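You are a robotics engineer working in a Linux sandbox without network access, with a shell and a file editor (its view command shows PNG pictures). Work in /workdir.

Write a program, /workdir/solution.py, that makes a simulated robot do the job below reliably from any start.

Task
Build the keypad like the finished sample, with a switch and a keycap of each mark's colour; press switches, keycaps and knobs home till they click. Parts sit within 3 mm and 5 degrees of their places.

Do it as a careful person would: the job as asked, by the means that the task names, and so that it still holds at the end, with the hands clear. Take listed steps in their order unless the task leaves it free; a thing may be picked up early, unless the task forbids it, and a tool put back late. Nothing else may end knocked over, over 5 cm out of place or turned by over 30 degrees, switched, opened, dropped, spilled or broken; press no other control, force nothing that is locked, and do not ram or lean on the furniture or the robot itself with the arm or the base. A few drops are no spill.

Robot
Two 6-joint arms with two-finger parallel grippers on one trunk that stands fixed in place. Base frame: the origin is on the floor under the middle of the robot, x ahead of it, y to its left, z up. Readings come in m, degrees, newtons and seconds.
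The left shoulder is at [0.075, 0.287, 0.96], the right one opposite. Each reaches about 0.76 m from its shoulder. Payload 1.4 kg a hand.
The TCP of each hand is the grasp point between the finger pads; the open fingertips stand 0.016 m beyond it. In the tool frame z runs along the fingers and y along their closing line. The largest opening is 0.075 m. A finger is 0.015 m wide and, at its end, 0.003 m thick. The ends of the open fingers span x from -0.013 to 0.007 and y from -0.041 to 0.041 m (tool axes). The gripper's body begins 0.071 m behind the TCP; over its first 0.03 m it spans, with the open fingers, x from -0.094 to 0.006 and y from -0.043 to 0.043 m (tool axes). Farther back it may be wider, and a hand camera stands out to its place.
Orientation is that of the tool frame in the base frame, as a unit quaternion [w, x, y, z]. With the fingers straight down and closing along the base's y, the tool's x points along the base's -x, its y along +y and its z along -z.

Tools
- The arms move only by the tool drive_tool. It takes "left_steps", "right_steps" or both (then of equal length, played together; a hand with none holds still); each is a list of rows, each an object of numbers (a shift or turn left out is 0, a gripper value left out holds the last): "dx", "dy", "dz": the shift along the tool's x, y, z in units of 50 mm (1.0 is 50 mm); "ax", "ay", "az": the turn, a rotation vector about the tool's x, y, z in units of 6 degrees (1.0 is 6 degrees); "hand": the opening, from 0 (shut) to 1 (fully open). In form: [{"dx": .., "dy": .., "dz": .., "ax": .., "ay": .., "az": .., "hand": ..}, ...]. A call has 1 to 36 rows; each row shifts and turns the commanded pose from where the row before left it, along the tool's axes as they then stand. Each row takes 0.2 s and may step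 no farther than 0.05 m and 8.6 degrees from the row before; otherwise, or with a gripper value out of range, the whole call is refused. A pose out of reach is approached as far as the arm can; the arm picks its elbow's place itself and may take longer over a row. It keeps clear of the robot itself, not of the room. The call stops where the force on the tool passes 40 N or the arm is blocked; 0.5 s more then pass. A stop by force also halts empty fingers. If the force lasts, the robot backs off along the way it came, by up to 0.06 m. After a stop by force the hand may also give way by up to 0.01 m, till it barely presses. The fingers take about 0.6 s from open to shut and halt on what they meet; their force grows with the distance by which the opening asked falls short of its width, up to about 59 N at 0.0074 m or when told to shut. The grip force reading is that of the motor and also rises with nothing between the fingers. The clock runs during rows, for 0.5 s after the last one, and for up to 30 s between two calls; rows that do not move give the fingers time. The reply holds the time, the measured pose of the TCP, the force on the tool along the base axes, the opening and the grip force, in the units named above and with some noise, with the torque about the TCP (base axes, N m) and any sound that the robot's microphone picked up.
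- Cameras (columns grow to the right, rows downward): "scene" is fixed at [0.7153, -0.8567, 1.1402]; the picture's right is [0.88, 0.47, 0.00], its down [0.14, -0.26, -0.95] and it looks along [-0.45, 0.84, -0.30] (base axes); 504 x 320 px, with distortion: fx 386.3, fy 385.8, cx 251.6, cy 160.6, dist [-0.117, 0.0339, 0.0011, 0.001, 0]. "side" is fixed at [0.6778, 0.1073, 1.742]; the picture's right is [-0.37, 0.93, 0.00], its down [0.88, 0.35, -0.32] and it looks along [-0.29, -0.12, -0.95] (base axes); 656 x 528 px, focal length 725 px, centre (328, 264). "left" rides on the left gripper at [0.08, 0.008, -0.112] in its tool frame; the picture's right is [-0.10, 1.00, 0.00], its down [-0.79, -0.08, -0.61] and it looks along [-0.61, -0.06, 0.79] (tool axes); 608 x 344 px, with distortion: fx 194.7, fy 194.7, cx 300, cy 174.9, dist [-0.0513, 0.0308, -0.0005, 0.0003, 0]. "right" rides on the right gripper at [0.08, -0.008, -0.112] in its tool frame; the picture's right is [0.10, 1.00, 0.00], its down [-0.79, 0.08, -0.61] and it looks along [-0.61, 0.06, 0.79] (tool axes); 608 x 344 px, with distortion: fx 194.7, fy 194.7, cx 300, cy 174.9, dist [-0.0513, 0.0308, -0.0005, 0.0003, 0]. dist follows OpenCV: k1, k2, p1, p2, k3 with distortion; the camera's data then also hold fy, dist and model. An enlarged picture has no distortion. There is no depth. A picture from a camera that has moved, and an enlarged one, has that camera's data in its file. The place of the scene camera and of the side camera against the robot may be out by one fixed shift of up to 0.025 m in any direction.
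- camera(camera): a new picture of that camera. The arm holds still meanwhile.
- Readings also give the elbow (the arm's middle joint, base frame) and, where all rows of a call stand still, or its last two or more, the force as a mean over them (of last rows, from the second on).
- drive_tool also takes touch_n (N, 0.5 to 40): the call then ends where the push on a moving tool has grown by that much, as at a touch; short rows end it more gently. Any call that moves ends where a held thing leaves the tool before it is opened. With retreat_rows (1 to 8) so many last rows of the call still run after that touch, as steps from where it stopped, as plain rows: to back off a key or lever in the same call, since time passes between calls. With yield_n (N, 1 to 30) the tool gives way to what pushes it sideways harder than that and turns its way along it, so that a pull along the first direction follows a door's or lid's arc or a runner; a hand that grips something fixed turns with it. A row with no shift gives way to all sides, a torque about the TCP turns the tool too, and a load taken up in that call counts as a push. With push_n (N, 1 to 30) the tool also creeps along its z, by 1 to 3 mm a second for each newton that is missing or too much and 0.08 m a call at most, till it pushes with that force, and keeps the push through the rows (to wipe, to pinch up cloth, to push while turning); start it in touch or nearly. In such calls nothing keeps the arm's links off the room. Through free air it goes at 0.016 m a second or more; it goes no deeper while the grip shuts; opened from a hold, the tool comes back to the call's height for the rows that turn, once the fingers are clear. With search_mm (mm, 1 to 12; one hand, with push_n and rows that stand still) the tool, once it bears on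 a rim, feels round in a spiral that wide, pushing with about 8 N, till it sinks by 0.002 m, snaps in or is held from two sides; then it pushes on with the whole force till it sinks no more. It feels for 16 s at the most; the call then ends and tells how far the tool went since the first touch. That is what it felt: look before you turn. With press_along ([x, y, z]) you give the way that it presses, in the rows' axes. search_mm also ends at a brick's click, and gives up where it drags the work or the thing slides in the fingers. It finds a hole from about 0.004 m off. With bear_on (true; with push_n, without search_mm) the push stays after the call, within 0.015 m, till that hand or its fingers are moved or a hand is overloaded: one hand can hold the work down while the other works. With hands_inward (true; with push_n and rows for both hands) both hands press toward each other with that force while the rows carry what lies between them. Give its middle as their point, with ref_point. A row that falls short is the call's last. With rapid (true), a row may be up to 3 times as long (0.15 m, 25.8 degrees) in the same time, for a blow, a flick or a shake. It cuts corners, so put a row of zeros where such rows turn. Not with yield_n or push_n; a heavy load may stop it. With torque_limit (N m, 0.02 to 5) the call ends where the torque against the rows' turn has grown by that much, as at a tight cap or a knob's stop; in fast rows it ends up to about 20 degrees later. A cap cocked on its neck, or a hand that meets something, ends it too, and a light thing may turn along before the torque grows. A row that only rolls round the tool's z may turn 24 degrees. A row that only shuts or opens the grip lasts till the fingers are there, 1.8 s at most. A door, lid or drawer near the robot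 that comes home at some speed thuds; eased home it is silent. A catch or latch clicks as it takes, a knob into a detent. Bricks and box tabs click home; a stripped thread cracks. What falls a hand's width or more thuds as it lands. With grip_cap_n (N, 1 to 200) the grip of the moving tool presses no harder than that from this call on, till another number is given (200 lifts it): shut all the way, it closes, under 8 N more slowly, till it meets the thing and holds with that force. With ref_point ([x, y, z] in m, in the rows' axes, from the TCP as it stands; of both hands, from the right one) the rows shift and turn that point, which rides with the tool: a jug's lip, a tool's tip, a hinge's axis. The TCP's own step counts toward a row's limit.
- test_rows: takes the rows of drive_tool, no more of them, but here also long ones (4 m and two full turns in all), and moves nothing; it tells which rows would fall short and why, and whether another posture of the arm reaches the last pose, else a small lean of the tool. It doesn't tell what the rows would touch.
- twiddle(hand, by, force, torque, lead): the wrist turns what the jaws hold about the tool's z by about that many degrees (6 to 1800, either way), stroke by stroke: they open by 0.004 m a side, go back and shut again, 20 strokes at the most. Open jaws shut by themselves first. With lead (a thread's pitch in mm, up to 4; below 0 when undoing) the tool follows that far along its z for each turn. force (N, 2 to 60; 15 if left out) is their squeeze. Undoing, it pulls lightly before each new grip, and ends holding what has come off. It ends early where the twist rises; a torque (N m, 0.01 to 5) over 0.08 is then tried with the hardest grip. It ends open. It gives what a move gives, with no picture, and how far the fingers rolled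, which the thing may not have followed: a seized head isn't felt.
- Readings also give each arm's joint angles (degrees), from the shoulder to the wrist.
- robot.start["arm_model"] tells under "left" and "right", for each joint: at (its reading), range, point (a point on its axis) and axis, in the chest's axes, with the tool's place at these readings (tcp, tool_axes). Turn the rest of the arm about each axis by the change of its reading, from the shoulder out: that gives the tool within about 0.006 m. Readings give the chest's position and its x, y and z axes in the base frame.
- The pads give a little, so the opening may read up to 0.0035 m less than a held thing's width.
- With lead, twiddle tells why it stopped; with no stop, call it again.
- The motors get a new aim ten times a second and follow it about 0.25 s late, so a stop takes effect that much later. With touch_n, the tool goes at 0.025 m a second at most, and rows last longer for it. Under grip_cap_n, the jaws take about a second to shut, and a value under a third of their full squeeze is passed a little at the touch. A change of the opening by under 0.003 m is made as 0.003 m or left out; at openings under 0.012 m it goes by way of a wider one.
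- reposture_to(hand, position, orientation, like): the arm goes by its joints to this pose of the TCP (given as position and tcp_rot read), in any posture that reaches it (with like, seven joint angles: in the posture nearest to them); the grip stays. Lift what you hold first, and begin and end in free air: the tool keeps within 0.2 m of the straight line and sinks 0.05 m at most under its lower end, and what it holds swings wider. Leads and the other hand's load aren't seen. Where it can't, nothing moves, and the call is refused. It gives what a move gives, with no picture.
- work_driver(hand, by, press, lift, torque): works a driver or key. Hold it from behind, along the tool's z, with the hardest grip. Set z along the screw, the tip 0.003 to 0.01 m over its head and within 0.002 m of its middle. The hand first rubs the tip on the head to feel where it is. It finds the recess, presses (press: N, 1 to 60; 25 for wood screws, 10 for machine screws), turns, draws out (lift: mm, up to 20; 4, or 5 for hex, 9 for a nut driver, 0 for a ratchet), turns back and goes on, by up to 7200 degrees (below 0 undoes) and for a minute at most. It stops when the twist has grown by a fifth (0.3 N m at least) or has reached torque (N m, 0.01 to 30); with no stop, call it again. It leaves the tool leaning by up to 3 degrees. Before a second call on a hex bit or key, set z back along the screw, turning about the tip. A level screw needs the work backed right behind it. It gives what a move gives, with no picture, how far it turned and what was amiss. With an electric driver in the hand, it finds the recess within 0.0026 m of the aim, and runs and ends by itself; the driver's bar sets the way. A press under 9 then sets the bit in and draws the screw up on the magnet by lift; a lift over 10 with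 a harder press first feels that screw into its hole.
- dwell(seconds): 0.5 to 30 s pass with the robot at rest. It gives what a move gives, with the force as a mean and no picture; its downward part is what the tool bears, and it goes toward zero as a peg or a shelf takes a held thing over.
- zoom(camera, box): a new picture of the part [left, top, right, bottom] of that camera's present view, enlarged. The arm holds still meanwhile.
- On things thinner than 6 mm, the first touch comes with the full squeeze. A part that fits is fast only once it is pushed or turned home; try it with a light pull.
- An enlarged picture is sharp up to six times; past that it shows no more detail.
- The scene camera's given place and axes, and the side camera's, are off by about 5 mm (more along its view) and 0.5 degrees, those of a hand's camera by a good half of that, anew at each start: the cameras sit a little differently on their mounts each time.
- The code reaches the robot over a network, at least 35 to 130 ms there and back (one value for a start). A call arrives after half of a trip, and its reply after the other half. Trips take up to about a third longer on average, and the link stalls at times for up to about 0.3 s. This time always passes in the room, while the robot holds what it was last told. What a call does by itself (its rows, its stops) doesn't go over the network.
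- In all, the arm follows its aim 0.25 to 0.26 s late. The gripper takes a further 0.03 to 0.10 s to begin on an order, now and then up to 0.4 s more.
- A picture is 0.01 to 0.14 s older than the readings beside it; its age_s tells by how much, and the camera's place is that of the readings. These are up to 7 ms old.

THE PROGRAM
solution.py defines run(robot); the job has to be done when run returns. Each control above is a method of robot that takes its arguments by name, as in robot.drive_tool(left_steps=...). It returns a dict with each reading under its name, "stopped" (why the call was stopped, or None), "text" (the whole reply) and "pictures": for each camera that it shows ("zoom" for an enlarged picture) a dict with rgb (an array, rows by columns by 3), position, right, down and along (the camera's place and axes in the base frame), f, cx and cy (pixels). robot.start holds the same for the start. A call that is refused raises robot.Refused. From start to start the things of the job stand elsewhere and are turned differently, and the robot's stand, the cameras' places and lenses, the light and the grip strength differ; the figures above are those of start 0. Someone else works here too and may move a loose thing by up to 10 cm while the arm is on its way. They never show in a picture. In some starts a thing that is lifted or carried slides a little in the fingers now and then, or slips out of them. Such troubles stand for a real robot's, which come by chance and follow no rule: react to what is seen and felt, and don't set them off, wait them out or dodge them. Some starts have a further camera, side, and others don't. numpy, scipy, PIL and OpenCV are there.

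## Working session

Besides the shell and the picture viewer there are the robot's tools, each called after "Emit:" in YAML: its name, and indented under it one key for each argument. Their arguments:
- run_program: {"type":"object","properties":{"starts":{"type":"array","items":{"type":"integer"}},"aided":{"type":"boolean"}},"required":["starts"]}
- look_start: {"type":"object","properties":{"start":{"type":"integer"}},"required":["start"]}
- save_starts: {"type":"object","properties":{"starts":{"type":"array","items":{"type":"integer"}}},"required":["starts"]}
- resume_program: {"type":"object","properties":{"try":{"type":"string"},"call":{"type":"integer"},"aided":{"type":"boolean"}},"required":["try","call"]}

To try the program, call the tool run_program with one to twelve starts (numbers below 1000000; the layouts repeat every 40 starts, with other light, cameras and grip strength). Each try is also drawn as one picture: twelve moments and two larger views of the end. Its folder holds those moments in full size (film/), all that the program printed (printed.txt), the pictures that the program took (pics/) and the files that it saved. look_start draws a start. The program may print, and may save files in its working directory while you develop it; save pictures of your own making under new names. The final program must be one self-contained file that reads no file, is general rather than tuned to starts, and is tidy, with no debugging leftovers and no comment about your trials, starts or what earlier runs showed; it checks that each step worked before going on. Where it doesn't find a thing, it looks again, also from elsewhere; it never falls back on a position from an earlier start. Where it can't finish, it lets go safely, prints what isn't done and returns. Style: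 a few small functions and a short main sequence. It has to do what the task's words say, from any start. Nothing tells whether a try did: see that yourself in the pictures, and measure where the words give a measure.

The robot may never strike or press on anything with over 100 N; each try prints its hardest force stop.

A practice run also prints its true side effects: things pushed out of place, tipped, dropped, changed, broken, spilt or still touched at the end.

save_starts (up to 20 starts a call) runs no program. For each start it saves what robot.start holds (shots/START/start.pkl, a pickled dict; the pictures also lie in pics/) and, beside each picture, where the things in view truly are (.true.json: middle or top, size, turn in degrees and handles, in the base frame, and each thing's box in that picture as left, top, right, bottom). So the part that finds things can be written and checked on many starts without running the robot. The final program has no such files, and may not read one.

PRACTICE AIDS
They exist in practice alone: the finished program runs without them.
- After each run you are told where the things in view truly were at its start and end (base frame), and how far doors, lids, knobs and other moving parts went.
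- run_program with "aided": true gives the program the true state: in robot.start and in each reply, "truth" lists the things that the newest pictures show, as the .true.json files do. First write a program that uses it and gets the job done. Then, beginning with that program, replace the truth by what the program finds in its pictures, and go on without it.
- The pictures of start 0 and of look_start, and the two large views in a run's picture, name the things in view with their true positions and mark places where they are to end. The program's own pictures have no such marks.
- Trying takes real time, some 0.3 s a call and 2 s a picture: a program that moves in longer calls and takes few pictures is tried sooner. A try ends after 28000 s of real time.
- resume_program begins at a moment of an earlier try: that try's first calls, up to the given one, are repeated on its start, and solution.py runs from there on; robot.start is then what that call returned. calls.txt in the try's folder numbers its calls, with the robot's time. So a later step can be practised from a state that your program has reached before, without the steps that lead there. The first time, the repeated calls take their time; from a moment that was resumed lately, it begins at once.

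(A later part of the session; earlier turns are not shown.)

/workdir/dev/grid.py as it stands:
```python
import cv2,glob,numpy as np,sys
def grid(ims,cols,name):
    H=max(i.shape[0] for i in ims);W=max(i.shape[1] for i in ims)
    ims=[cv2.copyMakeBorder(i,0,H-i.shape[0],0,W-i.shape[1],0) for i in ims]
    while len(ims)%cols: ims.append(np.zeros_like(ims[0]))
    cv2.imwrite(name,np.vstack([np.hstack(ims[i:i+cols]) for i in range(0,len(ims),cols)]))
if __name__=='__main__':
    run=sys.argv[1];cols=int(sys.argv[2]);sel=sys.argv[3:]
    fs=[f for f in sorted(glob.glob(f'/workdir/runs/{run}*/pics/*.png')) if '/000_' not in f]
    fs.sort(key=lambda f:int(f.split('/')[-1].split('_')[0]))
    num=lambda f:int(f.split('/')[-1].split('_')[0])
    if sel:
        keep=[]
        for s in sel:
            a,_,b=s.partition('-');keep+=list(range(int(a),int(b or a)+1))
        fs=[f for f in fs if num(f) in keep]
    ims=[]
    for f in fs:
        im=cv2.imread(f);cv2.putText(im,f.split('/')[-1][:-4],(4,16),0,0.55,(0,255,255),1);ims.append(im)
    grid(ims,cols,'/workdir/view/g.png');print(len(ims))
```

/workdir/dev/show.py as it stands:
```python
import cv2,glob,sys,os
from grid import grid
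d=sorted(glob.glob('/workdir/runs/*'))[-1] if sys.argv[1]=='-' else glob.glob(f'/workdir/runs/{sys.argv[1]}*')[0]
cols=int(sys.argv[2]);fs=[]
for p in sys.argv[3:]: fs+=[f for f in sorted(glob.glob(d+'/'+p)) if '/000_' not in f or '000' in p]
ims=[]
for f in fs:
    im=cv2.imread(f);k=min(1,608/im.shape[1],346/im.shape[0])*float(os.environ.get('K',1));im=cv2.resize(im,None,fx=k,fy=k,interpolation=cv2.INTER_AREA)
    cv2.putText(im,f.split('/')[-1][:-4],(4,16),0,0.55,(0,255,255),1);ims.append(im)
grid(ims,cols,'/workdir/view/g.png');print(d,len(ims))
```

```bash
cd /workdir/runs/035_start3009; grep -v "^   see\|^   press\|heard" log.txt | cut -c1-230 | sed -n '30,175p'
```

```text
   take v010 q0.96 tip [-4.6  0.5 18. ] lean 0.2
  gripped 5.2 lag [-1.5 -0.1 -4.2]
   carried v011 [0.93] <[518.8 123.  786.3] [  2.1   2.2 -13.7]>
   carried v012 [0.89] <[472.5 233.  804.9] [1.9 1.  1.5]>
site None case <[476.3 156.3 754.3] [ -0.   0. -89.]> t=91.6
#### step 0 call 61
== green switch t=91.6 real 70
  scan v014 15 []
  plan w16 green switch left cost 0.0  tilt 0 from <[410.  134.6 753.4] [-0.3  0.6  4.9]> q0.71 to <[-47.6   0.    9.4] [0. 0. 0.]> 
   take v015 q0.89 tip [-6.5  0.4 22.1] lean 1.6
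   take v016 q0.85 tip [-6.4 -0.9  4.7] lean 1.5
  gripped 14.3 lag [-2.3 -0.3 -2.9]
  DROP injected row 12/25 from <[409.6 135.7 834.8] [ -7.5 177.9  -3.4]> to <[471.1 199.1 819.9] [125.4 126.4  -7.7]>
!! green switch: it slipped out of the fingers
== green switch t=111.3 real 80
  scan v017 14 []
  scan v018 14 []
  scan v019 14 []
  scan v020 16 [(('switch', 'green'), 2, <[366.4 168.7 758.1] [ 0.1  3.4 -0.4]>, np.float64(0.45)), (('switch', 'green'), 3, <[ 550.8 -114.   749.8] [ 0.3 -1.1 -0.7]>, np.float64(0.36))]
  scan v021 18 [(('switch', 'green'), 3, <[ 550.8 -114.   749.8] [ 0.3 -1.1 -0.7]>, np.float64(0.36)), (('switch', 'green'), 2, <[365.  165.1 750.8] [0.1 6.5 0.1]>, np.float64(0.6))]
  plan w16 green switch left cost 9.5 TOPPLED2 tilt 20 from <[365.  165.1 750.8] [0.1 6.5 0.1]> q0.60 to <[400.  300.  756.2] [  0. -64.   0.]> STOP-OVER
!! green switch: it is not where it was seen
== green switch t=145.3 real 108
  scan v022 17 [(('switch', 'green'), 0, <[365.7 163.4 763.2] [  -1.7   -1.2 -179.5]>, np.float64(0.6))]
  scan v023 16 [(('switch', 'green'), 0, <[401.1 160.1 746.8] [-0.4 -4.7  0.9]>, np.float64(0.55))]
  scan v024 16 [(('switch', 'green'), 1, <[367.1 166.5 758.6] [   1.9    0.1 -179.5]>, np.float64(0.7))]
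  scan v025 16 [(('switch', 'green'), 1, <[402.3 160.  748.9] [-0.   3.6  7.3]>, np.float64(0.58))]
  plan w16 green switch left cost 9.5 TOPPLED1 tilt 20 from <[402.3 160.  748.9] [-0.   3.6  7.3]> q0.58 to <[400.  300.  756.2] [  0. -64.   0.]> STOP-OVER
!! green switch: it is not where it was seen
== green switch t=177.9 real 128
  scan v026 16 [(('switch', 'green'), 0, <[371.2 165.6 762.2] [ -1.1   0.3 179.7]>, np.float64(0.67))]
  scan v027 16 [(('switch', 'green'), 2, <[391.9 162.9 755.9] [-0.3  7.  -1.2]>, np.float64(0.58))]
  scan v028 16 [(('switch', 'green'), 2, <[371.  168.4 751.5] [ 0.3  3.7 -0.9]>, np.float64(0.61))]
  plan w16 green switch left cost 20.3 TOPPLED2 tilt 20 from <[371.  168.4 751.5] [ 0.3  3.7 -0.9]> q0.61 to <[400.  300.  756.2] [  0. -64.   0.]> STOP-OVER
   take v029 q0.42 tip [-3.6  1.1 21.9] lean 1.5
   take v030 q0.45 tip [-7.2  0.2  7.7] lean 4.7
  gripped 14.3 lag [-2.1 -1.  -1.8]
  scan v031 16 [(('switch', 'green'), 3, <[391.2 300.4 748.3] [ -0.    0.1 179.2]>, np.float64(0.62))]
  scan v032 16 [(('switch', 'green'), 3, <[389.5 301.6 764.1] [ -5.8  -0.6 178.9]>, np.float64(0.81))]
  plan w16 green switch left cost 10.4 TOPPLED3 tilt 44 from <[389.5 301.6 764.1] [ -5.8  -0.6 178.9]> q0.81 to <[410.  310.  753.9] [ 65.8 -38.  105.3]> STOP-OVER
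   take v033 q0.64 tip [ 4.9 -3.1 20.6] lean 2.1
   take v034 q0.68 tip [ 1.3 -0.8  4.4] lean 2.1
  gripped 14.3 lag [-2.1 -1.3 -0.1]
  scan v035 15 [(('switch', 'green'), 2, <[414.4 307.8 761. ] [ -5.3   2.5 119.1]>, np.float64(0.59))]
  plan w16 green switch left cost 1.6 TOPPLED2 tilt 32 from <[414.4 307.8 761. ] [ -5.3   2.5 119.1]> q0.59 to <[410.  310.  757.3] [  0. -76.   0.]> STOP-OVER
   take v036 q0.58 tip [-11.5  -2.7  30.8] lean 8.0
   take v037 q0.36 tip [-6.1 -2.6 21.9] lean 1.3
!! green switch: it is not where it was seen
== green switch t=272.0 real 182
  scan v038 16 [(('switch', 'green'), 1, <[411.  305.1 753.8] [-12.4   7.5 119.6]>, np.float64(0.63))]
  scan v039 20 [(('switch', 'green'), 0, <[413.5 314.5 755.9] [ -0.9  -4.6 -58.5]>, 0.62)]
  scan v040 19 [(('switch', 'green'), 1, <[409.2 306.7 750.4] [ -9.5   5.1 119.1]>, np.float64(0.72))]
  scan v041 24 [(('switch', 'green'), 2, <[414.5 313.6 755.7] [  1.4  -1.7 -58.1]>, 0.59)]
  plan w16 green switch left cost 3.1 TOPPLED2 tilt 32 from <[414.5 313.6 755.7] [  1.4  -1.7 -58.1]> q0.59 to <[410.  320.  757.3] [  0. -76.   0.]> STOP-OVER
!! green switch: it is not where it was seen
== green switch t=304.9 real 202
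  scan v042 24 [(('switch', 'green'), 2, <[410.8 305.8 757.2] [ -2.7   1.7 119.4]>, np.float64(0.64))]
  scan v043 22 [(('switch', 'green'), 0, <[413.7 315.1 755.3] [ -0.7  -4.7 -59.4]>, 0.6), (('switch', 'green'), 2, <[518.4  19.8 754. ] [ -1.1  -1.4 -80.5]>, np.float64(0.43))]
  scan v044 20 [(('switch', 'green'), 2, <[518.4  19.8 754. ] [ -1.1  -1.4 -80.5]>, np.float64(0.43)), (('switch', 'green'), 2, <[408.9 308.  749.3] [  4.4  -3.2 119.5]>, np.float64(0.7))]
  scan v045 18 [(('switch', 'green'), 2, <[518.4  19.8 754. ] [ -1.1  -1.4 -80.5]>, np.float64(0.43)), (('switch', 'green'), 2, <[414.2 314.3 756.5] [  1.6  -1.5 -58.9]>, 0.57)]
  plan w16 green switch left cost 7.2 TOPPLED2 tilt 32 from <[414.2 314.3 756.5] [  1.6  -1.5 -58.9]> q0.57 to <[410.  320.  757.3] [  0. -76.   0.]> STOP-OVER
!! green switch: it is not where it was seen
== green switch t=337.9 real 224
  scan v046 17 [(('switch', 'green'), 2, <[410.6 306.2 757.3] [ -2.7   1.6 119.5]>, np.float64(0.64))]
  scan v047 19 [(('switch', 'green'), 0, <[413.9 315.4 755.6] [ -0.7  -5.  -58.7]>, 0.59)]
  scan v048 18 [(('switch', 'green'), 2, <[409.3 308.  749.6] [  4.3  -3.4 119.5]>, np.float64(0.69))]
  scan v049 20 [(('switch', 'green'), 0, <[415.5 312.3 755. ] [ -2.4  -6.8 -60.1]>, 0.61)]
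  plan w16 green switch left cost 11.8 TOPPLED0 tilt 32 from <[415.5 312.3 755. ] [ -2.4  -6.8 -60.1]> q0.61 to <[410. 320. 755.] [  0. -76.   0.]> STOP-OVER
   take v050 q0.53 tip [-15.4   8.2  29.2] lean 3.0
   take v051 q0.36 tip [-8.4  2.1 33.6] lean 7.5
!! green switch: it is not where it was seen
== green switch t=376.9 real 249
  scan v052 20 [(('switch', 'green'), 1, <[411.9 306.5 752. ] [ -7.7   4.5 120.9]>, np.float64(0.61))]
  scan v053 20 [(('switch', 'green'), 2, <[413.4 310.7 754.7] [  4.9  -3.  119.5]>, np.float64(0.62))]
  scan v054 18 [(('switch', 'green'), 0, <[415.7 310.4 754.2] [ -3.   -7.1 -61.3]>, 0.67)]
  scan v055 18 [(('switch', 'green'), 2, <[414.2 309.6 756.1] [ -6.2   2.5 118.5]>, np.float64(0.63))]
  plan w16 green switch left cost 5.2 TOPPLED2 tilt 32 from <[414.2 309.6 756.1] [ -6.2   2.5 118.5]> q0.63 to <[420.  320.  756.2] [ 49.8 -49.8  79.7]> STOP-OVER
   take v056 q0.70 tip [-1.2 -0.2 13.5] lean 4.8
   take v057 q0.63 tip [2.8 0.9 1.2] lean 4.5
   take v058 q0.63 tip [ 1.7 -1.   2. ] lean 4.1
  gripped 14.3 lag [-3.2 -2.1 -2.4]
  scan v059 19 [(('switch', 'green'), 0, <[425.2 333.4 751.6] [-8.2  4.6 89.5]>, 0.78)]
  plan w16 green switch left cost 14.6 TOPPLED0 tilt 20 from <[425.2 333.4 751.6] [-8.2  4.6 89.5]> q0.78 to <[420.  330.  754.1] [ 40.6 -40.6  83.2]> STOP-OVER
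   take v060 q0.50 tip [ 6.4 -2.7 19.6] lean 3.3
   take v061 q0.45 tip [ 6.6 -0.9  4.9] lean 3.8
  gripped 14.6 lag [-3.5 -1.5 -3.4]
  scan v062 19 [(('switch', 'green'), False, <[431.  335.5 751.5] [ 2.6 -1.8  0.5]>, 0.78)]
  plan w16 green switch left cost 0.1  tilt 0 from <[431.  335.5 751.5] [  3.4   0.6 -89.4]> q0.78 to <[-47.6   0.    9.4] [ 0.  0. 90.]> 
   take v063 q0.65 tip [-16.6   3.1  19.2] lean 5.4
   take v064 q0.77 tip [-6.5  0.7  4.1] lean 5.3
   take v065 q0.44 tip [-5.7 -0.6  4.3] lean 3.6
  gripped 14.3 lag [-4.  -1.  -2.4]
  inspect v071 <[-0.1 -0.2  0.8] [-0.2 -0.4 -0. ]> q0.78
!! Not done: green switch
#### step 1 call 250
== red switch t=502.5 real 324
  scan v072 18 []
  plan w16 red switch left cost 0.0  tilt 0 from <[326.2 391.1 753.4] [-0.1  0.1 28.1]> q0.67 to <[-28.6   0.    9.4] [0. 0. 0.]> 
   take v073 q0.90 tip [-7.4  0.6 22.2] lean 0.9
   take v074 q0.91 tip [-5.7 -1.1  5.1] lean 0.8
  gripped 14.3 lag [-4.2 -1.  -1.8]
  inspect v080 <[0.1 0.2 1.1] [0.3 0.1 0.6]> q0.75
  POKE
  inspect v085 <[ 0.  -0.  -0.1] [ 0.  -0.5  0.2]> q0.81
#### step 2 call 286
== blue switch t=563.1 real 360
  scan v086 17 []
  scan v087 17 []
  plan w16 blue switch left cost 0.0  tilt 0 from <[418.1 498.5 755.5] [ 1.2  0.6 -1.2]> q0.71 to <[-9.5  0.   9.4] [0. 0. 0.]> 
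   take v088 q0.89 tip [-8.1  2.7 23.7] lean 2.8
   take v089 q0.87 tip [-5.7  0.6  5.4] lean 2.7
   take v090 q0.86 tip [-5.3 -0.6  4.4] lean 2.7
  gripped 14.3 lag [-3.4 -1.2 -2.3]
  DROP injected row 8/17 from <[419.6 493.8 833.8] [  0.  177.5   2.5]> to <[471.7 161.3 823.6] [123.3 128.4  -5. ]>
!! blue switch: it slipped out of the fingers
== blue switch t=586.1 real 371
  scan v091 18 [(('switch', 'blue'), 3, <[531.1 340.3 748.6] [ 1.1 -0.9 29.1]>, np.float64(0.46))]
  scan v092 17 []
  scan v093 18 []
  scan v094 18 []
  scan v095 18 []
  scan v096 20 []
  scan v097 21 []
  scan v098 21 []
  scan v099 21 []
  scan v100 22 []
  scan v101 23 [(('switch', 'blue'), 0, <[402.  244.4 748.5] [ 1.  -0.6 71.4]>, np.float64(0.41))]
  scan v102 19 []
  scan v103 20 []
  scan v104 20 []
  scan v105 20 []
  scan v106 21 []
  scan v107 21 []
  scan v108 21 []
  scan v109 21 []
  scan v110 23 [(('switch', 'blue'), 0, <[403.5 242.8 748.8] [ 0.2  0.5 82.6]>, np.float64(0.39))]
  scan v111 21 []
  scan v112 22 []
  scan v113 24 []
  scan v114 24 []
  scan v115 25 []
  scan v116 25 []
  scan v117 25 []
  scan v118 25 []
  scan v119 26 [(('switch', 'blue'), 1, <[402.5 245.1 747.7] [-0.   1.2 81.2]>, np.float64(0.31))]
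  scan v120 24 []
```

```bash
cd /workdir/dev; python3 show.py 035_start3009 3 'v02[1-9]*' 'v03[0-8]*'
```

```text
/workdir/runs/035_start3009 18
```

View /workdir/view/g.png

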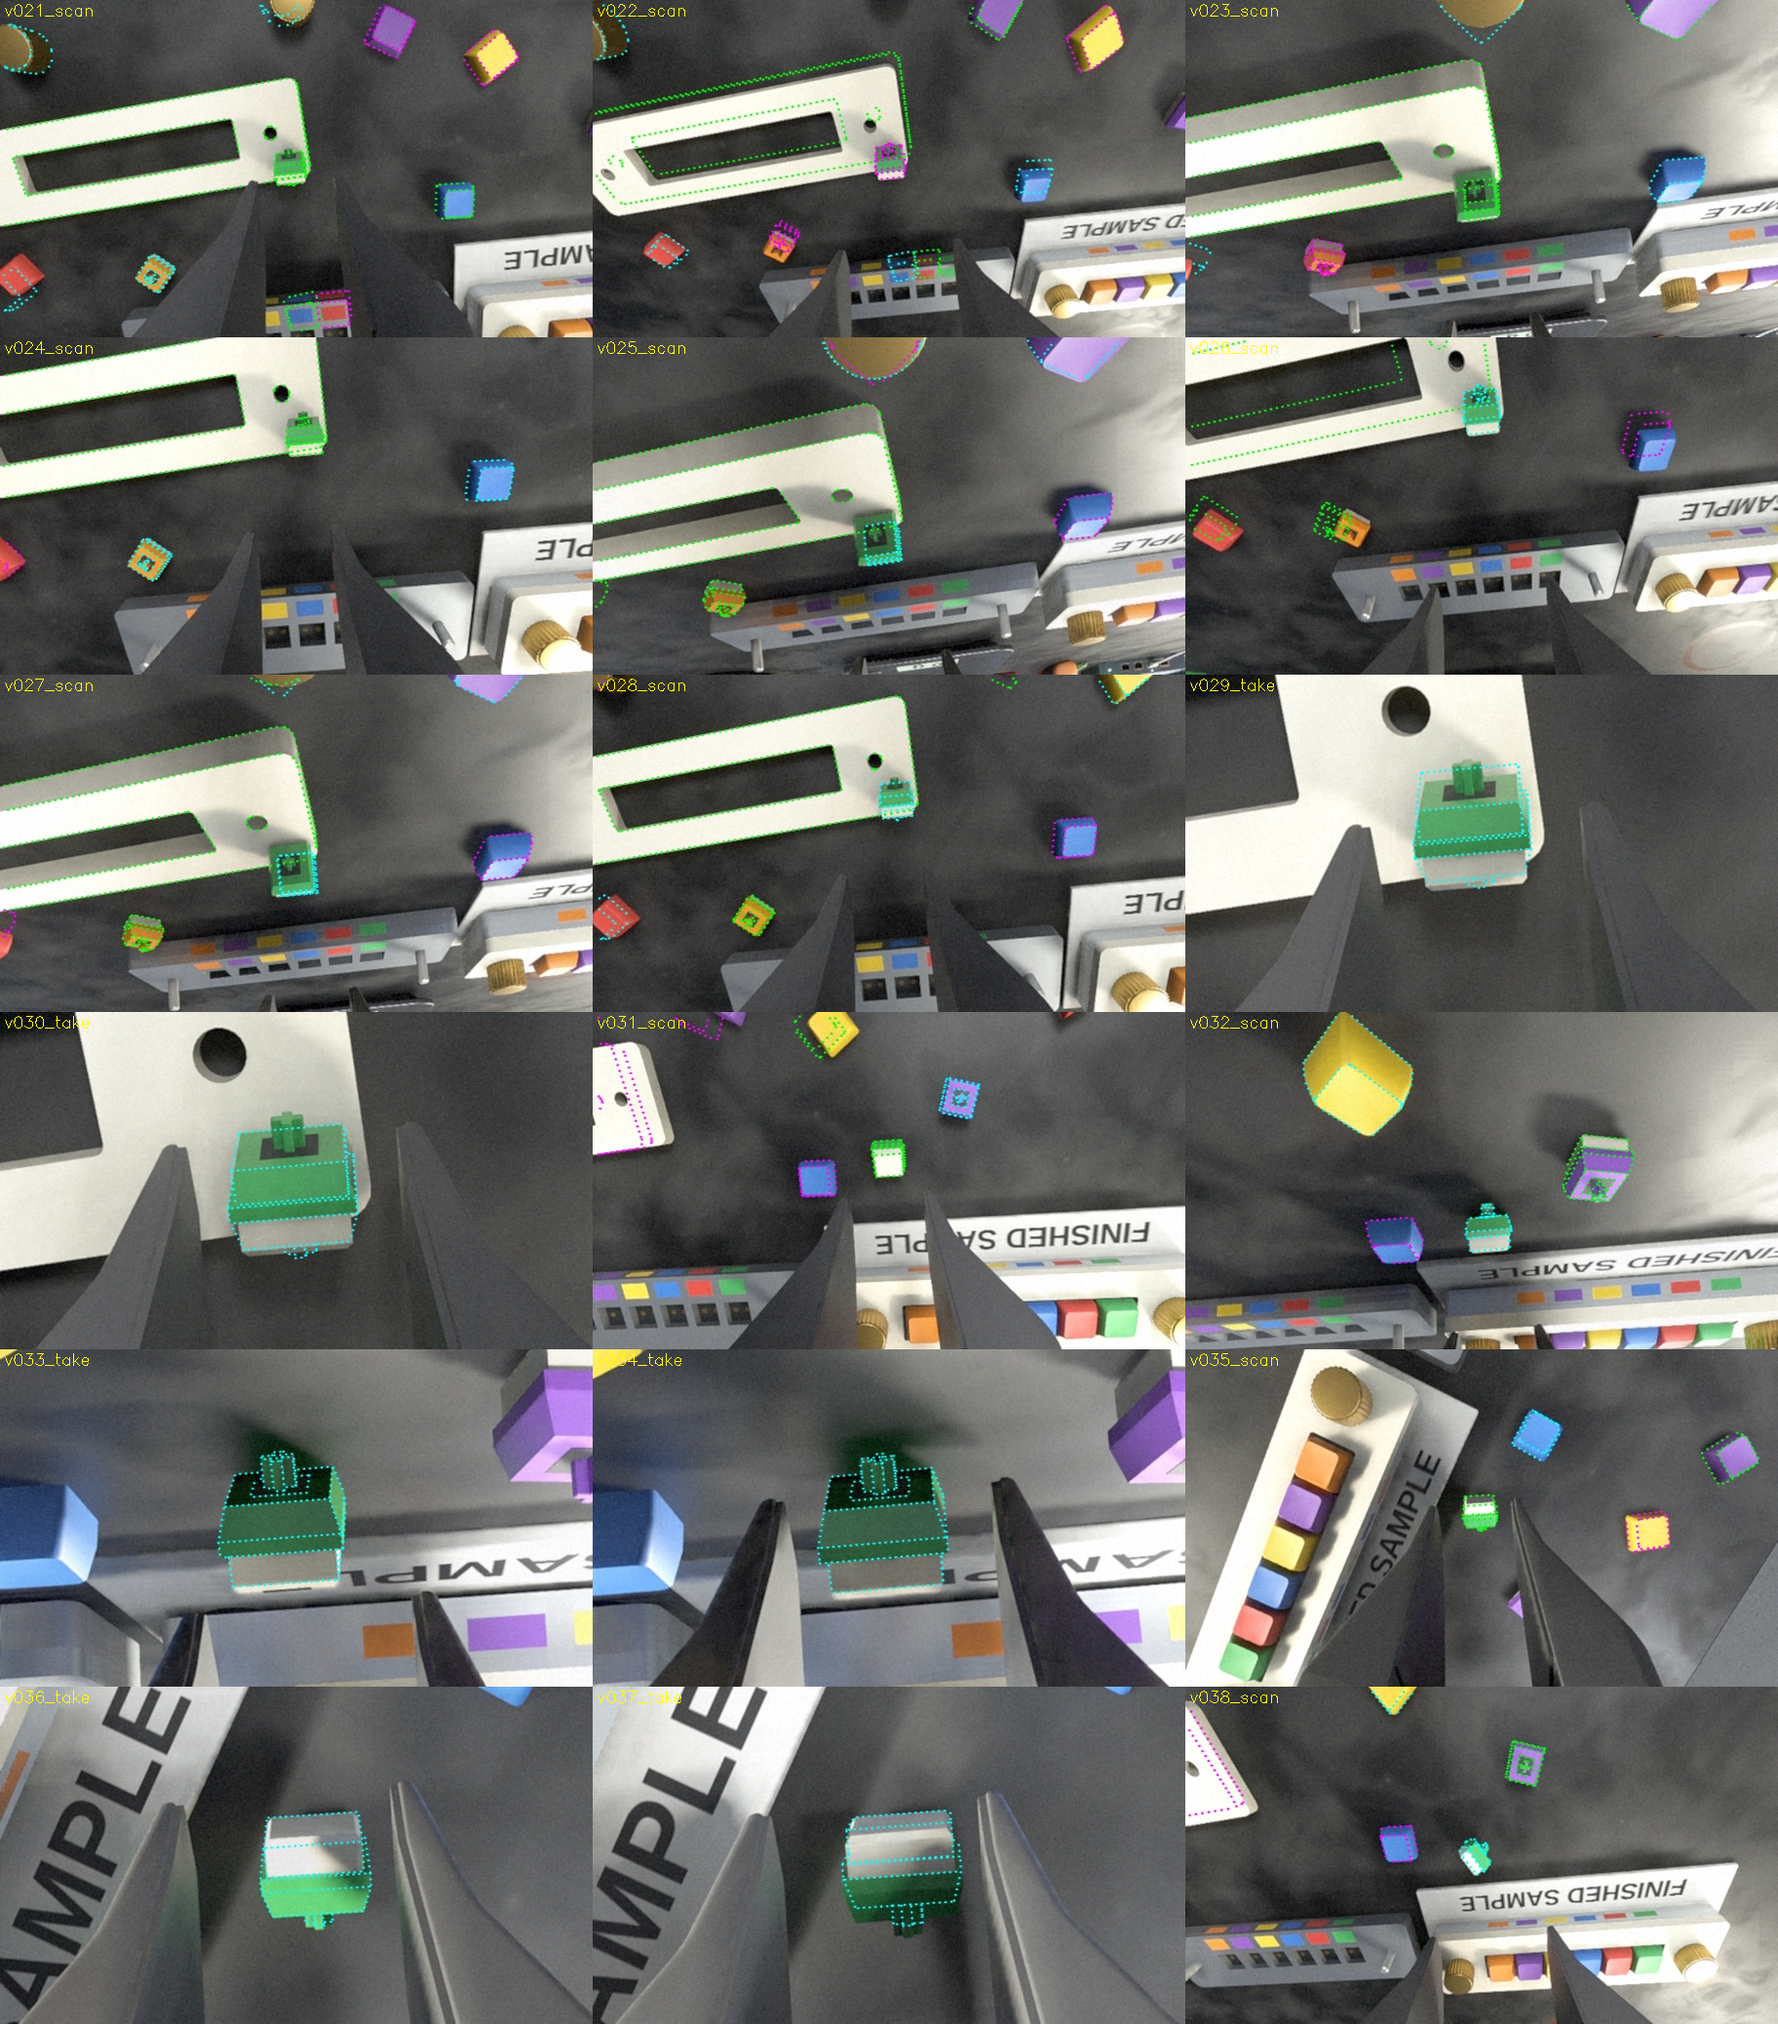

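```bash
cd /workdir/runs/035_start3009; grep -v "^   see\|^   press\|heard" log.txt | grep -v "scan v[0-9]* [0-9]* \[\]" | sed 's/np.float64//g; s/  */ /g' | cut -c1-200 | sed -n '/== purple switch/,$p' | grep -v "^ take\|^ gripped\|####" | awk '/== brass|== purple/{p=1} /== (orange|red|yellow|white)/{p=0} p' | head -90
```

```text
== purple switch t=1719.1 real 1366
 plan w16 purple switch left cost 0.0 tilt 0 from <[368.2 338.6 753.1] [ 0.4 0.4 -20.1]> q0.72 to <[28.6 0. 9.4] [0. 0. 0.]> 
 DROP injected row 0/23 from <[366.7 334.9 837.2] [ 23.9 175.6 -0.5]> to <[470.8 121.7 824.3] [123.1 128.1 -5.1]>
!! purple switch: it slipped out of the fingers
== purple switch t=1738.8 real 1375
 scan v293 21 [(('switch', 'purple'), False, <[365.3 328. 753.6] [ 0.1 -0. 69.2]>, (0.42))]
 scan v294 21 [(('switch', 'purple'), False, <[363.8 340.3 754.6] [ 1.7 0.5 69. ]>, (0.72))]
 plan w16 purple switch left cost 4.0 tilt 0 from <[363.8 340.3 754.6] [ 0.8 1.5 -21. ]> q0.72 to <[28.6 0. 9.4] [ 0. 0. 90.]> 
 inspect v302 <[ 0.3 -0.1 1.6] [-0.1 -0.5 -0.1]> q0.85
 POKE
 inspect v307 <[-0. -0.2 0.2] [-0. -0.4 -0.2]> q0.74
== purple keycap t=1968.6 real 1523
 plan w18 purple keycap left cost 0.0 tilt 0 from <[316.8 221.8 752.1] [ 0.5 0.2 -123.9]> q0.69 to <[28.6 0. 20.4] [0. 0. 0.]> 
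 DROP injected row 8/17 from <[310.3 219.8 835.6] [154.4 89.4 1.4]> to <[469.4 121.3 820.8] [122.5 127.4 0.2]>
!! purple keycap: it slipped out of the fingers
== purple keycap t=1991.0 real 1533
 scan v343 14 [(('keycap', 'purple'), False, <[421. 165. 754.8] [ 1.4 0.7 77.2]>, 0.83)]
 scan v344 15 [(('keycap', 'purple'), 5, <[415.1 160.1 757.2] [-0.1 -1.1 76.8]>, (0.89))]
 scan v345 15 [(('keycap', 'purple'), 5, <[409.4 157.5 750.1] [-0.1 0.1 77.1]>, (0.88))]
 scan v346 15 [(('keycap', 'purple'), 5, <[413.7 160.3 761.7] [ 0.5 -2.7 77.4]>, (0.86))]
 plan w18 purple keycap left cost 1.9 TOPPLED5 tilt 32 from <[413.7 160.3 761.7] [ 2.9 0.5 -102.6]> q0.86 to <[360. 230. 757.2] [ 0. -76. 0.]> STOP-OVER
 STOP stopped in row 2 (left hand): the force on the tool passed its limit at 40 N (the readings are from after the stop); the commanded pose is now the measured one
 scan v349 16 [(('keycap', 'purple'), 4, <[361.3 228.5 746. ] [-0.2 1.3 -1.7]>, (0.74))]
 scan v350 17 [(('keycap', 'purple'), 4, <[365.4 229.4 750.1] [-0.2 0.8 -1.1]>, (0.87))]
 plan w18 purple keycap left cost 4.2 TOPPLED4 tilt 20 from <[365.4 229.4 750.1] [-0.2 0.8 -1.1]> q0.87 to <[430. 10. 755.4] [ 0. -64. 0.]> STOP-OVER
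 scan v353 15 [(('keycap', 'purple'), False, <[428.1 6.1 754. ] [ 0. -0.5 -3.2]>, (0.72))]
 plan w18 purple keycap left cost 3.2 tilt 20 from <[428.1 6.1 754. ] [ 0. -0.5 -3.2]> q0.72 to <[28.6 0. 20.4] [0. 0. 0.]> 
 inspect v362 <[ 0.3 0. -0. ] [0.2 0.1 1.2]> q0.93
== brass knob t=2190.8 real 1667
 plan w20 brass knob left cost 0.0 tilt 0 from <[293.6 170.2 750.3] [ -2. -0.6 -90. ]> q0.74 to <[-76. 0. 22.] [0. 0. 0.]> 
 DROP injected row 2/13 from <[292.5 170.6 834.3] [121.1 130.2 -0.4]> to <[472. 225.6 832.8] [122.9 126.8 1.3]>
!! brass knob: it slipped out of the fingers
== brass knob t=2208.8 real 1678
 scan v382 9 [(('knob', 'brass'), False, <[497. 463.4 749.1] [-1.6 -0.6 -0.1]>, (0.59)), (('knob', 'brass'), False, <[295.3 33.6 751.2] [-1.5 0.4 0. ]>, (0.65))]
 plan w20 brass knob left cost 0.0 tilt 0 from <[295.3 33.6 751.2] [ -1.5 -0.8 -90. ]> q0.65 to <[-76. 0. 22.] [ 0. 0. 30.]> 
 inspect v389 <[ 0.4 0.1 -0.8] [-2.4 1.2 0. ]> q0.81
== brass knob t=2251.1 real 1709
 scan v390 8 [(('knob', 'brass'), 6, <[482.8 462. 751.1] [ -1.8 -2.2 -149.1]>, (0.5))]
 scan v395 9 [(('knob', 'brass'), False, <[328.4 173.8 751.1] [-0.3 0.1 -0. ]>, (0.44))]
 scan v396 9 [(('knob', 'brass'), False, <[335.9 166.5 750.3] [-1.8 0.1 0.1]>, (0.7))]
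 plan w20 brass knob left cost 0.0 tilt 0 from <[335.9 166.5 750.3] [-1.8 0.1 0.1]> q0.70 to <[76. 0. 22.] [0. 0. 0.]> 
 DROP injected row 7/21 from <[336.6 172.4 832.7] [ -8. 178.7 -1.3]> to <[463.4 78.7 830.6] [121.9 128.4 2.6]>
!! brass knob: it slipped out of the fingers
== brass knob t=2313.6 real 1760
 scan v400 10 [(('knob', 'brass'), 6, <[401. 142. 753.9] [ 0.7 1.8 -61.3]>, (0.78))]
 scan v401 9 [(('knob', 'brass'), False, <[472.1 220. 768.2] [-1.3 -0.1 -0. ]>, (0.76)), (('knob', 'brass'), 6, <[395.5 134.9 739.2] [ -3.2 1.7 117.3]>, (0.71))]
 scan v402 8 [(('knob', 'brass'), 6, <[397.5 148.3 741.7] [ 0.4 -0.6 116.2]>, (0.74)), (('knob', 'brass'), 6, <[499.6 278.1 754.3] [ 0.8 3.3 -118.6]>, (0.43))]
 scan v403 10 [(('knob', 'brass'), 6, <[499.6 278.1 754.3] [ 0.8 3.3 -118.6]>, (0.43)), (('knob', 'brass'), 6, <[402.5 141.2 756.1] [ 2.2 -1.5 117.3]>, (0.8))]
 plan w20 brass knob left cost 2.9 TOPPLED6 tilt 44 from <[402.5 141.2 756.1] [ 2.2 -1.5 117.3]> q0.80 to <[400. 150. 757.6] [ 19.9 -74.1 25.4]> STOP-OVER
 scan v406 10 [(('knob', 'brass'), 6, <[499.6 278.1 754.3] [ 0.8 3.3 -118.6]>, (0.43)), (('knob', 'brass'), 7, <[397. 151. 746.4] [ 0.1 -0.2 -0. ]>, (0.9))]
 plan w20 brass knob left cost 1.7 TOPPLED7 tilt 32 from <[397. 151. 746.4] [ 0.1 -0.2 30. ]> q0.90 to <[400. 150. 759.5] [ 0. -76. 0.]> STOP-OVER
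!! brass knob: the hand does not get round it
== brass knob t=2393.8 real 1821
 scan v411 9 [(('knob', 'brass'), 6, <[513.9 286.1 746.8] [ 1.6 2.1 85.3]>, (0.49))]
 scan v412 10 [(('knob', 'brass'), False, <[466.4 233.8 763.4] [-2. -0.2 0.9]>, (0.64)), (('knob', 'brass'), 6, <[409.1 191.6 747.5] [ -0.4 -3.4 -35.9]>, (0.42))]
 scan v413 5 [(('knob', 'brass'), 7, <[400.5 167.6 746.9] [ 2.7 -4.4 -0. ]>, (0.82))]
 scan v414 7 [(('knob', 'brass'), 7, <[389.2 150.5 743.5] [-0.2 0.8 -0. ]>, (0.91))]
 plan w20 brass knob left cost 1.6 TOPPLED7 tilt 32 from <[389.2 150.5 743.5] [ -0.8 0.5 -90. ]> q0.91 to <[380. 150. 759.5] [ 0. -76. 0.]> STOP-OVER
 scan v417 7 [(('knob', 'brass'), 6, <[380. 147.8 741.9] [ -3.4 0.1 179.7]>, (0.72))]
 scan v418 6 [(('knob', 'brass'), 6, <[384.5 146.6 753.1] [ 1. -0.1 -90.7]>, 0.55)]
 scan v419 7 [(('knob', 'brass'), 6, <[366.2 149.8 730.5] [ -0.7 -0.1 -91.6]>, (0.55))]
 plan w20 brass knob left cost 3.6 TOPPLED6 tilt 20 from <[366.2 149.8 730.5] [ -0.7 -0.1 -91.6]> q0.55 to <[380. 150. 757.] [ 0. -64. 0.]> STOP-OVER
!! brass knob: the hand does not get round it
== brass knob t=2485.5 real 1884
 scan v423 8 [(('knob', 'brass'), 6, <[378. 149.3 748.9] [ 1.2 -0.2 177.5]>, (0.74))]
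 scan v424 7 [(('knob', 'brass'), 6, <[396.7 149.5 750.9] [ 0.3 -0.9 -92.2]>, (0.54)), (('knob', 'brass'), 6, <[663.2 365.9 748.4] [ 0.1 0.7 -63.1]>, (0.54))]
 scan v425 8 [(('knob', 'brass'), 6, <[663.2 365.9 748.4] [ 0.1 0.7 -63.1]>, (0.54)), (('knob', 'brass'), 6, <[372.3 149.1 740.7] [ -6.3 0.3 177.7]>, (0.62))]
 scan v426 7 [(('knob', 'brass'), 6, <[663.2 365.9 748.4] [ 0.1 0.7 -63.1]>, (0.54)), (('knob', 'brass'), 6, <[397.4 149.6 748.2] [ 1.1 0.1 -92.2]>, (0.57))]
 plan w20 brass knob left cost 6.9 TOPPLED6 tilt 32 from <[397.4 149.6 748.2] [ 1.1 0.1 -92.2]> q0.57 to <[390. 150. 757.6] [ 0. -76. 0.]> STOP-OVER
!! brass knob: it is not where it was seen
== brass knob t=2524.8 real 1912
 scan v428 8 [(('knob', 'brass'), 6, <[514.5 479.6 753. ] [ -0.5 -0.7 -13.7]>, 0.42)]
 scan v434 9 [(('knob', 'brass'), 6, <[365.4 145. 749.9] [ 1.5 -0.4 178.1]>, (0.38))]
 scan v435 10 [(('knob', 'brass'), 6, <[366.8 141.8 758.4] [ 6.4 -0.1 176.9]>, (0.79)), (('knob', 'brass'), 6, <[600.3 304.8 742.4] [ -1.6 -0.3 -69.5]>, (0.42))]
 plan w20 brass knob left cost 2.9 TOPPLED6 tilt 44 from <[366.8 141.8 758.4] [ 6.4 -0.1 176.9]> q0.79 to <[390. 140. 757.6] [ 39.6 -68.5 50.6]> STOP-OVER
 scan v438 10 [(('knob', 'brass'), 6, <[600.3 304.8 742.4] [ -1.6 -0.3 -69.5]>, (0.42)), (('knob', 'brass'), 7, <[392.9 128. 749.6] [ 0.6 -5.8 0. ]>, (0.92))]
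 plan w20 brass knob left cost 1.6 TOPPLED7 tilt 32 from <[392.9 128. 749.6] [-2.5 -5.6 60. ]> q0.92 to <[400. 160. 759.5] [ 0. -76. 0.]> STOP-OVER
!! brass knob: the hand does not get round it
== brass knob t=2645.1 real 2006
 scan v446 14 [(('knob', 'brass'), 7, <[381.7 133.4 747.7] [-0.1 0.6 -0. ]>, (0.6))]
 scan v447 13 [(('knob', 'brass'), 7, <[384. 130.6 746.7] [-0. 0.1 0. ]>, (0.91))]
 plan w20 brass knob left cost 1.5 TOPPLED7 tilt 32 from <[384. 130.6 746.7] [ -0.1 0. -120. ]> q0.91 to <[390. 140. 759.5] [ 0. -76. 0.]> STOP-OVER
 scan v450 13 [(('knob', 'brass'), 6, <[379.3 143.5 743. ] [ 0.5 0.1 177.8]>, (0.65))]
 scan v451 9 [(('knob', 'brass'), 6, <[404.5 143.9 751.6] [ 1.5 0.1 -93.1]>, (0.6)), (('knob', 'brass'), False, <[646.9 357.4 748.1] [0.1 0.4 1.1]>, (0.39))]
 scan v452 5 [(('knob', 'brass'), 7, <[380.8 182. 737.8] [-1.5 1.5 0.1]>, (0.59))]
 scan v453 5 [(('knob', 'brass'), 6, <[384.4 157.7 754.9] [ -4.1 -0.4 -177.3]>, 0.81)]
 plan w20 brass knob right cost 11.4 TOPPLED6 tilt 44 from <[384.4 157.7 754.9] [ -4.1 -0.4 -177.3]> q0.81 to <[390. 160. 757.6] [ 77.5 -44.7 99.2]> STOP-OVER
 scan v456 6 [(('knob', 'brass'), 7, <[399.5 147.6 757.3] [ 2.4 -3.8 -0.2]>, (0.79)), (('knob', 'brass'), 6, <[528.9 114.6 745.1] [ 8.2 -4.6 108.3]>, (0.43))]
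 scan v457 5 [(('knob', 'brass'), 7, <[389.7 140.3 747.1] [-0. 0.1 -0. ]>, (0.89))]
 plan w20 brass knob left cost 1.5 TOPPLED7 tilt 32 from <[389.7 140.3 747.1] [ -0.1 0. -120. ]> q0.89 to <[390. 150. 759.5] [ 0. -76. 0.]> STOP-OVER
```

```bash
cd /workdir/runs/035_start3016; grep -v "^   see\|^   press\|heard" log.txt | grep -v "scan v[0-9]* [0-9]* \[\]" | sed 's/np.float64//g; s/  */ /g' | cut -c1-170 | grep -v "^ gripped\|####" | awk '/== (brass|purple|green|blue)/{p=1} /== (orange|red|yellow|white)/{p=0} p' | grep -v "OFF AIM\|SHORT" | head -135
```

```text
== green switch t=55.4 real 46
 plan w16 green switch right cost 3.6 tilt 16 from <[501.6 -95.9 755.4] [ -0.1 -1.2 -23.3]> q0.65 to <[400. 80. 750.] [ 0. 0. 30.]> STOP-OVER
 take v008 q0.87 tip [-2.3 2.7 23.3] lean 2.7
 take v009 q0.77 tip [-2.7 -0. 4.8] lean 2.7
 take v010 q0.78 tip [-4.8 1.1 5.5] lean 2.7
 take v011 q0.75 tip [-4.1 0.5 4.5] lean 2.8
 plan w16 green switch left cost 0.1 tilt 4 from <[403.3 69.7 752.8] [ 0.2 0.3 28. ]> q0.75 to <[-47.6 0. 9.4] [0. 0. 0.]> 
 take v013 q0.89 tip [-4.4 0.7 23.5] lean 0.2
 take v014 q0.88 tip [-4.6 -0.7 5.1] lean 0.3
 DROP injected row 14/28 from <[402.8 69.7 835. ] [-41.9 172.4 3.7]> to <[469.4 67.2 822.9] [125.7 124.6 -2.2]>
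!! green switch: it slipped out of the fingers
== green switch t=117.5 real 75
 scan v015 16 [(('switch', 'green'), 0, <[438.6 105.1 750.8] [ 0.6 0.8 -95.6]>, 0.66)]
 scan v016 16 [(('switch', 'green'), 0, <[436.7 105.3 757. ] [ 0.6 0.9 -96.3]>, (0.71))]
 plan w16 green switch left cost 29.2 TOPPLED0 tilt 20 from <[436.7 105.3 757. ] [ 0.6 0.9 -96.3]> q0.71 to <[410. 170. 754.6] [ 0. -64. 0.]> STOP-OVER
 take v017 q0.81 tip [-6.5 -0.7 25.7] lean 2.3
 take v018 q0.74 tip [-6.8 0.6 20.4] lean 3.4
 take v019 q0.73 tip [-10.4 -1.5 20.2] lean 2.7
!! green switch: the hand does not get round it
== green switch t=148.1 real 93
 scan v020 16 [(('switch', 'green'), 0, <[437.3 105.5 752.3] [ 1. 1.2 -95.3]>, (0.58))]
 scan v021 16 [(('switch', 'green'), 0, <[436.4 105.9 755.6] [ 1.1 1.7 -96.1]>, (0.68))]
 plan w16 green switch left cost 35.7 TOPPLED0 tilt 20 from <[436.4 105.9 755.6] [ 1.1 1.7 -96.1]> q0.68 to <[410. 170. 754.6] [ 0. -64. 0.]> STOP-OVER
 take v022 q0.85 tip [-6.8 -2.5 20.1] lean 2.1
 take v023 q0.80 tip [-5.6 -1. 20.1] lean 2.7
 take v024 q0.78 tip [-7.3 -1.1 20.1] lean 3.0
!! green switch: the hand does not get round it
== green switch t=178.1 real 111
 scan v025 16 [(('switch', 'green'), 0, <[436.9 105.4 752.6] [ 1.2 1.2 -95.3]>, (0.58))]
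 scan v026 16 [(('switch', 'green'), 0, <[436.4 105.9 756.2] [ 1. 1.6 -96.1]>, (0.68))]
 plan w16 green switch left cost 39.8 TOPPLED0 tilt 20 from <[436.4 105.9 756.2] [ 1. 1.6 -96.1]> q0.68 to <[410. 170. 754.6] [ 0. -64. 0.]> STOP-OVER
 take v027 q0.86 tip [-5.5 -2.2 20. ] lean 2.2
 take v028 q0.80 tip [-5.4 0.2 20.1] lean 3.0
 take v029 q0.76 tip [-9.3 -1.2 20.3] lean 2.5
!! green switch: the hand does not get round it
== green switch t=208.3 real 130
 scan v030 16 [(('switch', 'green'), 0, <[436.4 105.5 753.4] [ 1.4 1.3 -95.4]>, (0.53))]
 scan v031 16 [(('switch', 'green'), 0, <[436.2 105.5 756.7] [ 0.9 1.3 -96.5]>, (0.72))]
 plan w16 green switch left cost 43.1 TOPPLED0 tilt 20 from <[436.2 105.5 756.7] [ 0.9 1.3 -96.5]> q0.72 to <[410. 170. 754.6] [ 0. -64. 0.]> STOP-OVER
 take v032 q0.86 tip [-5.7 -4.1 20.1] lean 2.3
 take v033 q0.77 tip [-6.3 0. 19.9] lean 2.8
 take v034 q0.77 tip [-7.7 -0.5 20.4] lean 1.7
!! green switch: the hand does not get round it
== green switch t=238.6 real 151
 scan v035 16 [(('switch', 'green'), 0, <[436.9 105.5 752.2] [ 1.5 1.5 -96.1]>, (0.61))]
 scan v036 16 [(('switch', 'green'), 0, <[436.5 106.1 756. ] [ 1. 1.7 -96.2]>, (0.67))]
 plan w16 green switch left cost 47.9 TOPPLED0 tilt 20 from <[436.5 106.1 756. ] [ 1. 1.7 -96.2]> q0.67 to <[410. 170. 754.6] [ 0. -64. 0.]> STOP-OVER
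 take v037 q0.85 tip [-5.8 -2.2 20. ] lean 2.1
 take v038 q0.78 tip [-6.3 -0.1 20.2] lean 3.1
 take v039 q0.73 tip [-7.7 0.3 20.1] lean 2.9
!! green switch: the hand does not get round it
== green switch t=268.5 real 170
 scan v040 16 [(('switch', 'green'), 0, <[436.5 105.1 753. ] [ 0.9 0.9 -95.9]>, (0.58))]
 scan v041 17 [(('switch', 'green'), 1, <[441.7 118.5 759.8] [-1.9 0.3 91.6]>, (0.64))]
 scan v042 16 [(('switch', 'green'), 0, <[435.8 103.7 749. ] [ -0.7 0. -96.9]>, (0.53))]
 scan v043 16 [(('switch', 'green'), 2, <[441.7 131.5 753. ] [-3.8 3.7 93.8]>, (0.6))]
 scan v044 16 [(('switch', 'green'), 1, <[435.7 102.4 748.2] [ 6.8 6.9 -96. ]>, (0.52))]
 plan w16 green switch left cost 59.7 TOPPLED1 tilt 20 from <[435.7 102.4 748.2] [ 6.8 6.9 -96. ]> q0.52 to <[390. 190. 750.] [0. 0. 0.]> STOP-OVER
 take v045 q0.56 tip [ 0.1 -2. 16.2] lean 10.9
 take v046 q0.48 tip [-8.1 -0.8 17.4] lean 3.9
 take v047 q0.59 tip [ 0.1 0.4 16.2] lean 11.5
!! green switch: the hand does not get round it
== green switch t=336.9 real 209
 scan v048 18 [(('switch', 'green'), 0, <[436.5 104.4 751.6] [ 2. 2. -95.8]>, (0.61))]
 scan v049 17 [(('switch', 'green'), 1, <[440.7 119.8 759.2] [-2. 0.1 91.8]>, (0.66))]
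 scan v050 17 [(('switch', 'green'), 1, <[436.8 103.3 752.9] [ 0.1 0.2 -96. ]>, (0.72))]
 scan v051 17 [(('switch', 'green'), 1, <[441.5 123.1 757.4] [-1.4 0.6 94.4]>, (0.59))]
 scan v052 17 [(('switch', 'green'), 1, <[437. 103. 753.6] [ -0.4 -0.5 -96.3]>, (0.69))]
 plan w16 green switch left cost 37.1 TOPPLED1 tilt 20 from <[437. 103. 753.6] [ -0.4 -0.5 -96.3]> q0.69 to <[390. 180. 755.2] [ 27.2 -47. 55.7]> STOP-OVER
 take v053 q0.37 tip [ 6.8 -1. 14.2] lean 5.0
 take v054 q0.37 tip [ 4.2 0.2 14.7] lean 1.0
!! green switch: it is not where it was seen
!! Not done: green switch
== blue switch t=548.1 real 337
 plan w16 blue switch left cost 2.1 tilt 16 from <[ 361.2 -110.8 755.2] [ 0.3 -0.3 -47.1]> q0.63 to <[-9.5 0. 9.4] [0. 0. 0.]> 
 take v081 q0.87 tip [-4.8 1.5 20.8] lean 0.6
 take v082 q0.82 tip [-4.7 0.5 5.2] lean 0.4
 DROP injected row 8/18 from <[ 356.6 -108.1 834.2] [ 68. 152.1 -8.9]> to <[470.3 32.7 824.6] [119.7 118.7 -16.2]>
!! blue switch: it slipped out of the fingers
== blue switch t=567.1 real 347
 scan v085 16 [(('switch', 'blue'), False, <[407.6 36.2 756.8] [ 0.7 -0.2 61.2]>, (0.59))]
 scan v086 16 [(('switch', 'blue'), False, <[404.3 46.7 757.5] [ 1.2 -0.2 61.7]>, (0.63))]
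 plan w16 blue switch right cost 4.7 tilt 24 from <[404.3 46.7 757.5] [ 1. 0.7 -28.3]> q0.63 to <[-9.5 0. 9.4] [ 0. 0. 180.]> 
 take v087 q0.88 tip [-6.3 3.5 22.9] lean 2.1
 take v088 q0.82 tip [-3.7 0.7 4.6] lean 2.1
 inspect v094 <[-0.1 -0.1 1.1] [0.1 0.7 0.7]> q0.73
 POKE
 inspect v099 <[-0.1 -0.2 0.2] [ 0. -0.3 0.2]> q0.79
== purple switch t=751.1 real 456
 plan w16 purple switch left cost 3.7 tilt 20 from <[304.5 342.1 749.6] [ -0.6 0.1 -79. ]> q0.76 to <[28.6 0. 9.4] [0. 0. 0.]> 
 take v117 q0.84 tip [-4.7 -2.3 19.3] lean 1.8
 take v118 q0.72 tip [-4.8 -0.5 3.5] lean 1.9
 take v119 q0.75 tip [-3. 0.4 4.1] lean 2.0
 take v120 q0.74 tip [-3.8 0.2 5. ] lean 2.1
 DROP injected row 0/20 from <[304.8 342.7 839.3] [105.7 127. -21.3]> to <[470.5 -5.3 824.2] [117.2 116.1 -20.4]>
!! purple switch: it slipped out of the fingers
== purple switch t=778.4 real 469
 scan v130 15 [(('switch', 'purple'), 2, <[321.9 342.1 757.4] [ 2.3 0.3 -170.5]>, (0.59))]
 scan v131 16 [(('switch', 'purple'), 0, <[328.2 344.3 745.9] [ 0.4 -4.6 10.6]>, 0.62)]
 scan v132 16 [(('switch', 'purple'), 1, <[321.4 343.1 752.5] [ 10.6 0.8 -168.4]>, (0.74))]
 scan v133 16 [(('switch', 'purple'), 0, <[327.9 344. 746.7] [ 0.5 -6.2 10.6]>, 0.72)]
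 plan w16 purple switch left cost 3.7 TOPPLED0 tilt 20 from <[327.9 344. 746.7] [ 0.5 -6.2 10.6]> q0.72 to <[350. -70. 754.6] [ 0. -64. 0.]> STOP-OVER
 take v134 q0.46 tip [ 0.8 0.1 15.4] lean 5.2
!! purple switch: it is not where it was seen
== purple switch t=902.3 real 560
 scan v135 16 [(('switch', 'purple'), 1, <[323.6 343.9 752.3] [ 16.9 1.2 -167.9]>, (0.62))]
!! purple switch: the arm does not get there
== purple switch t=917.0 real 569
!! purple switch: the arm does not get there
== purple switch t=924.1 real 572
!! purple switch: the arm does not get there
== purple switch t=931.2 real 574
 scan v136 16 [(('switch', 'purple'), 2, <[324.1 344.1 748.2] [ 2.2 -0.1 -169.1]>, (0.67))]
 plan w16 purple switch left cost 27.4 TOPPLED2 tilt 20 from <[324.1 344.1 748.2] [ 2.2 -0.1 -169.1]> q0.67 to <[350. -70. 754.8] [ 13.6 -50.8 27.9]> STOP-OVER
 take v137 q0.76 tip [ 3.5 -0.1 20.1] lean 1.3
 take v138 q0.81 tip [ 4.6 -0.2 4.1] lean 1.5
 scan v139 16 [(('switch', 'purple'), 0, <[341.8 -67. 750.2] [-0.2 3.5 32.8]>, (0.67))]
 scan v140 16 [(('switch', 'purple'), 1, <[342.6 -71.2 758.3] [ 0.3 -0.3 30.2]>, (0.67))]
 plan w16 purple switch left cost 6.7 TOPPLED1 tilt 20 from <[342.6 -71.2 758.3] [ 0.3 -0.3 30.2]> q0.67 to <[ 470. -130. 756.2] [ 0. -64. 0.]> STOP-OVER
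 take v141 q0.61 tip [-7.1 0.6 28.1] lean 2.1
 take v142 q0.58 tip [-5.1 0.2 7.1] lean 2.5
 scan v143 13 [(('switch', 'purple'), False, <[ 456.2 -127.9 755.5] [-0.3 1.1 2.6]>, (0.58))]
 plan w16 purple switch right cost 2.1 tilt 16 from <[ 456.2 -127.9 755.5] [-0.3 1.1 2.6]> q0.58 to <[28.6 0. 9.4] [ 0. 0. 180.]> 
 take v144 q0.84 tip [-6.9 -2.5 21.5] lean 1.4
 take v145 q0.80 tip [-4.9 0. 6. ] lean 1.3
 take v146 q0.78 tip [-4.9 -0.6 5.2] lean 1.2
 inspect v152 <[0. 0. 0.] [ 0.1 0.6 -0.3]> q0.81
== blue keycap t=1234.8 real 728
 plan w18 blue keycap left cost 2.3 tilt 16 from <[520. 126.1 751.1] [ 0.6 -0.8 -20.5]> q0.76 to <[-9.5 0. 20.4] [0. 0. 0.]> 
 take v185 q0.75 tip [-5.3 4.2 20.1] lean 1.8
 take v186 q0.91 tip [-4.3 0.2 3.8] lean 2.0
 take v187 q0.89 tip [-4.8 0.5 0.7] lean 2.0
 take v188 q0.88 tip [-3.9 0.2 2.4] lean 2.0
 DROP injected row 7/16 from <[514.9 123.7 832.9] [ 30.7 163.7 -3. ]> to <[472.2 33.2 817.8] [120.3 120.1 -16. ]>
!! blue keycap: it slipped out of the fingers
```

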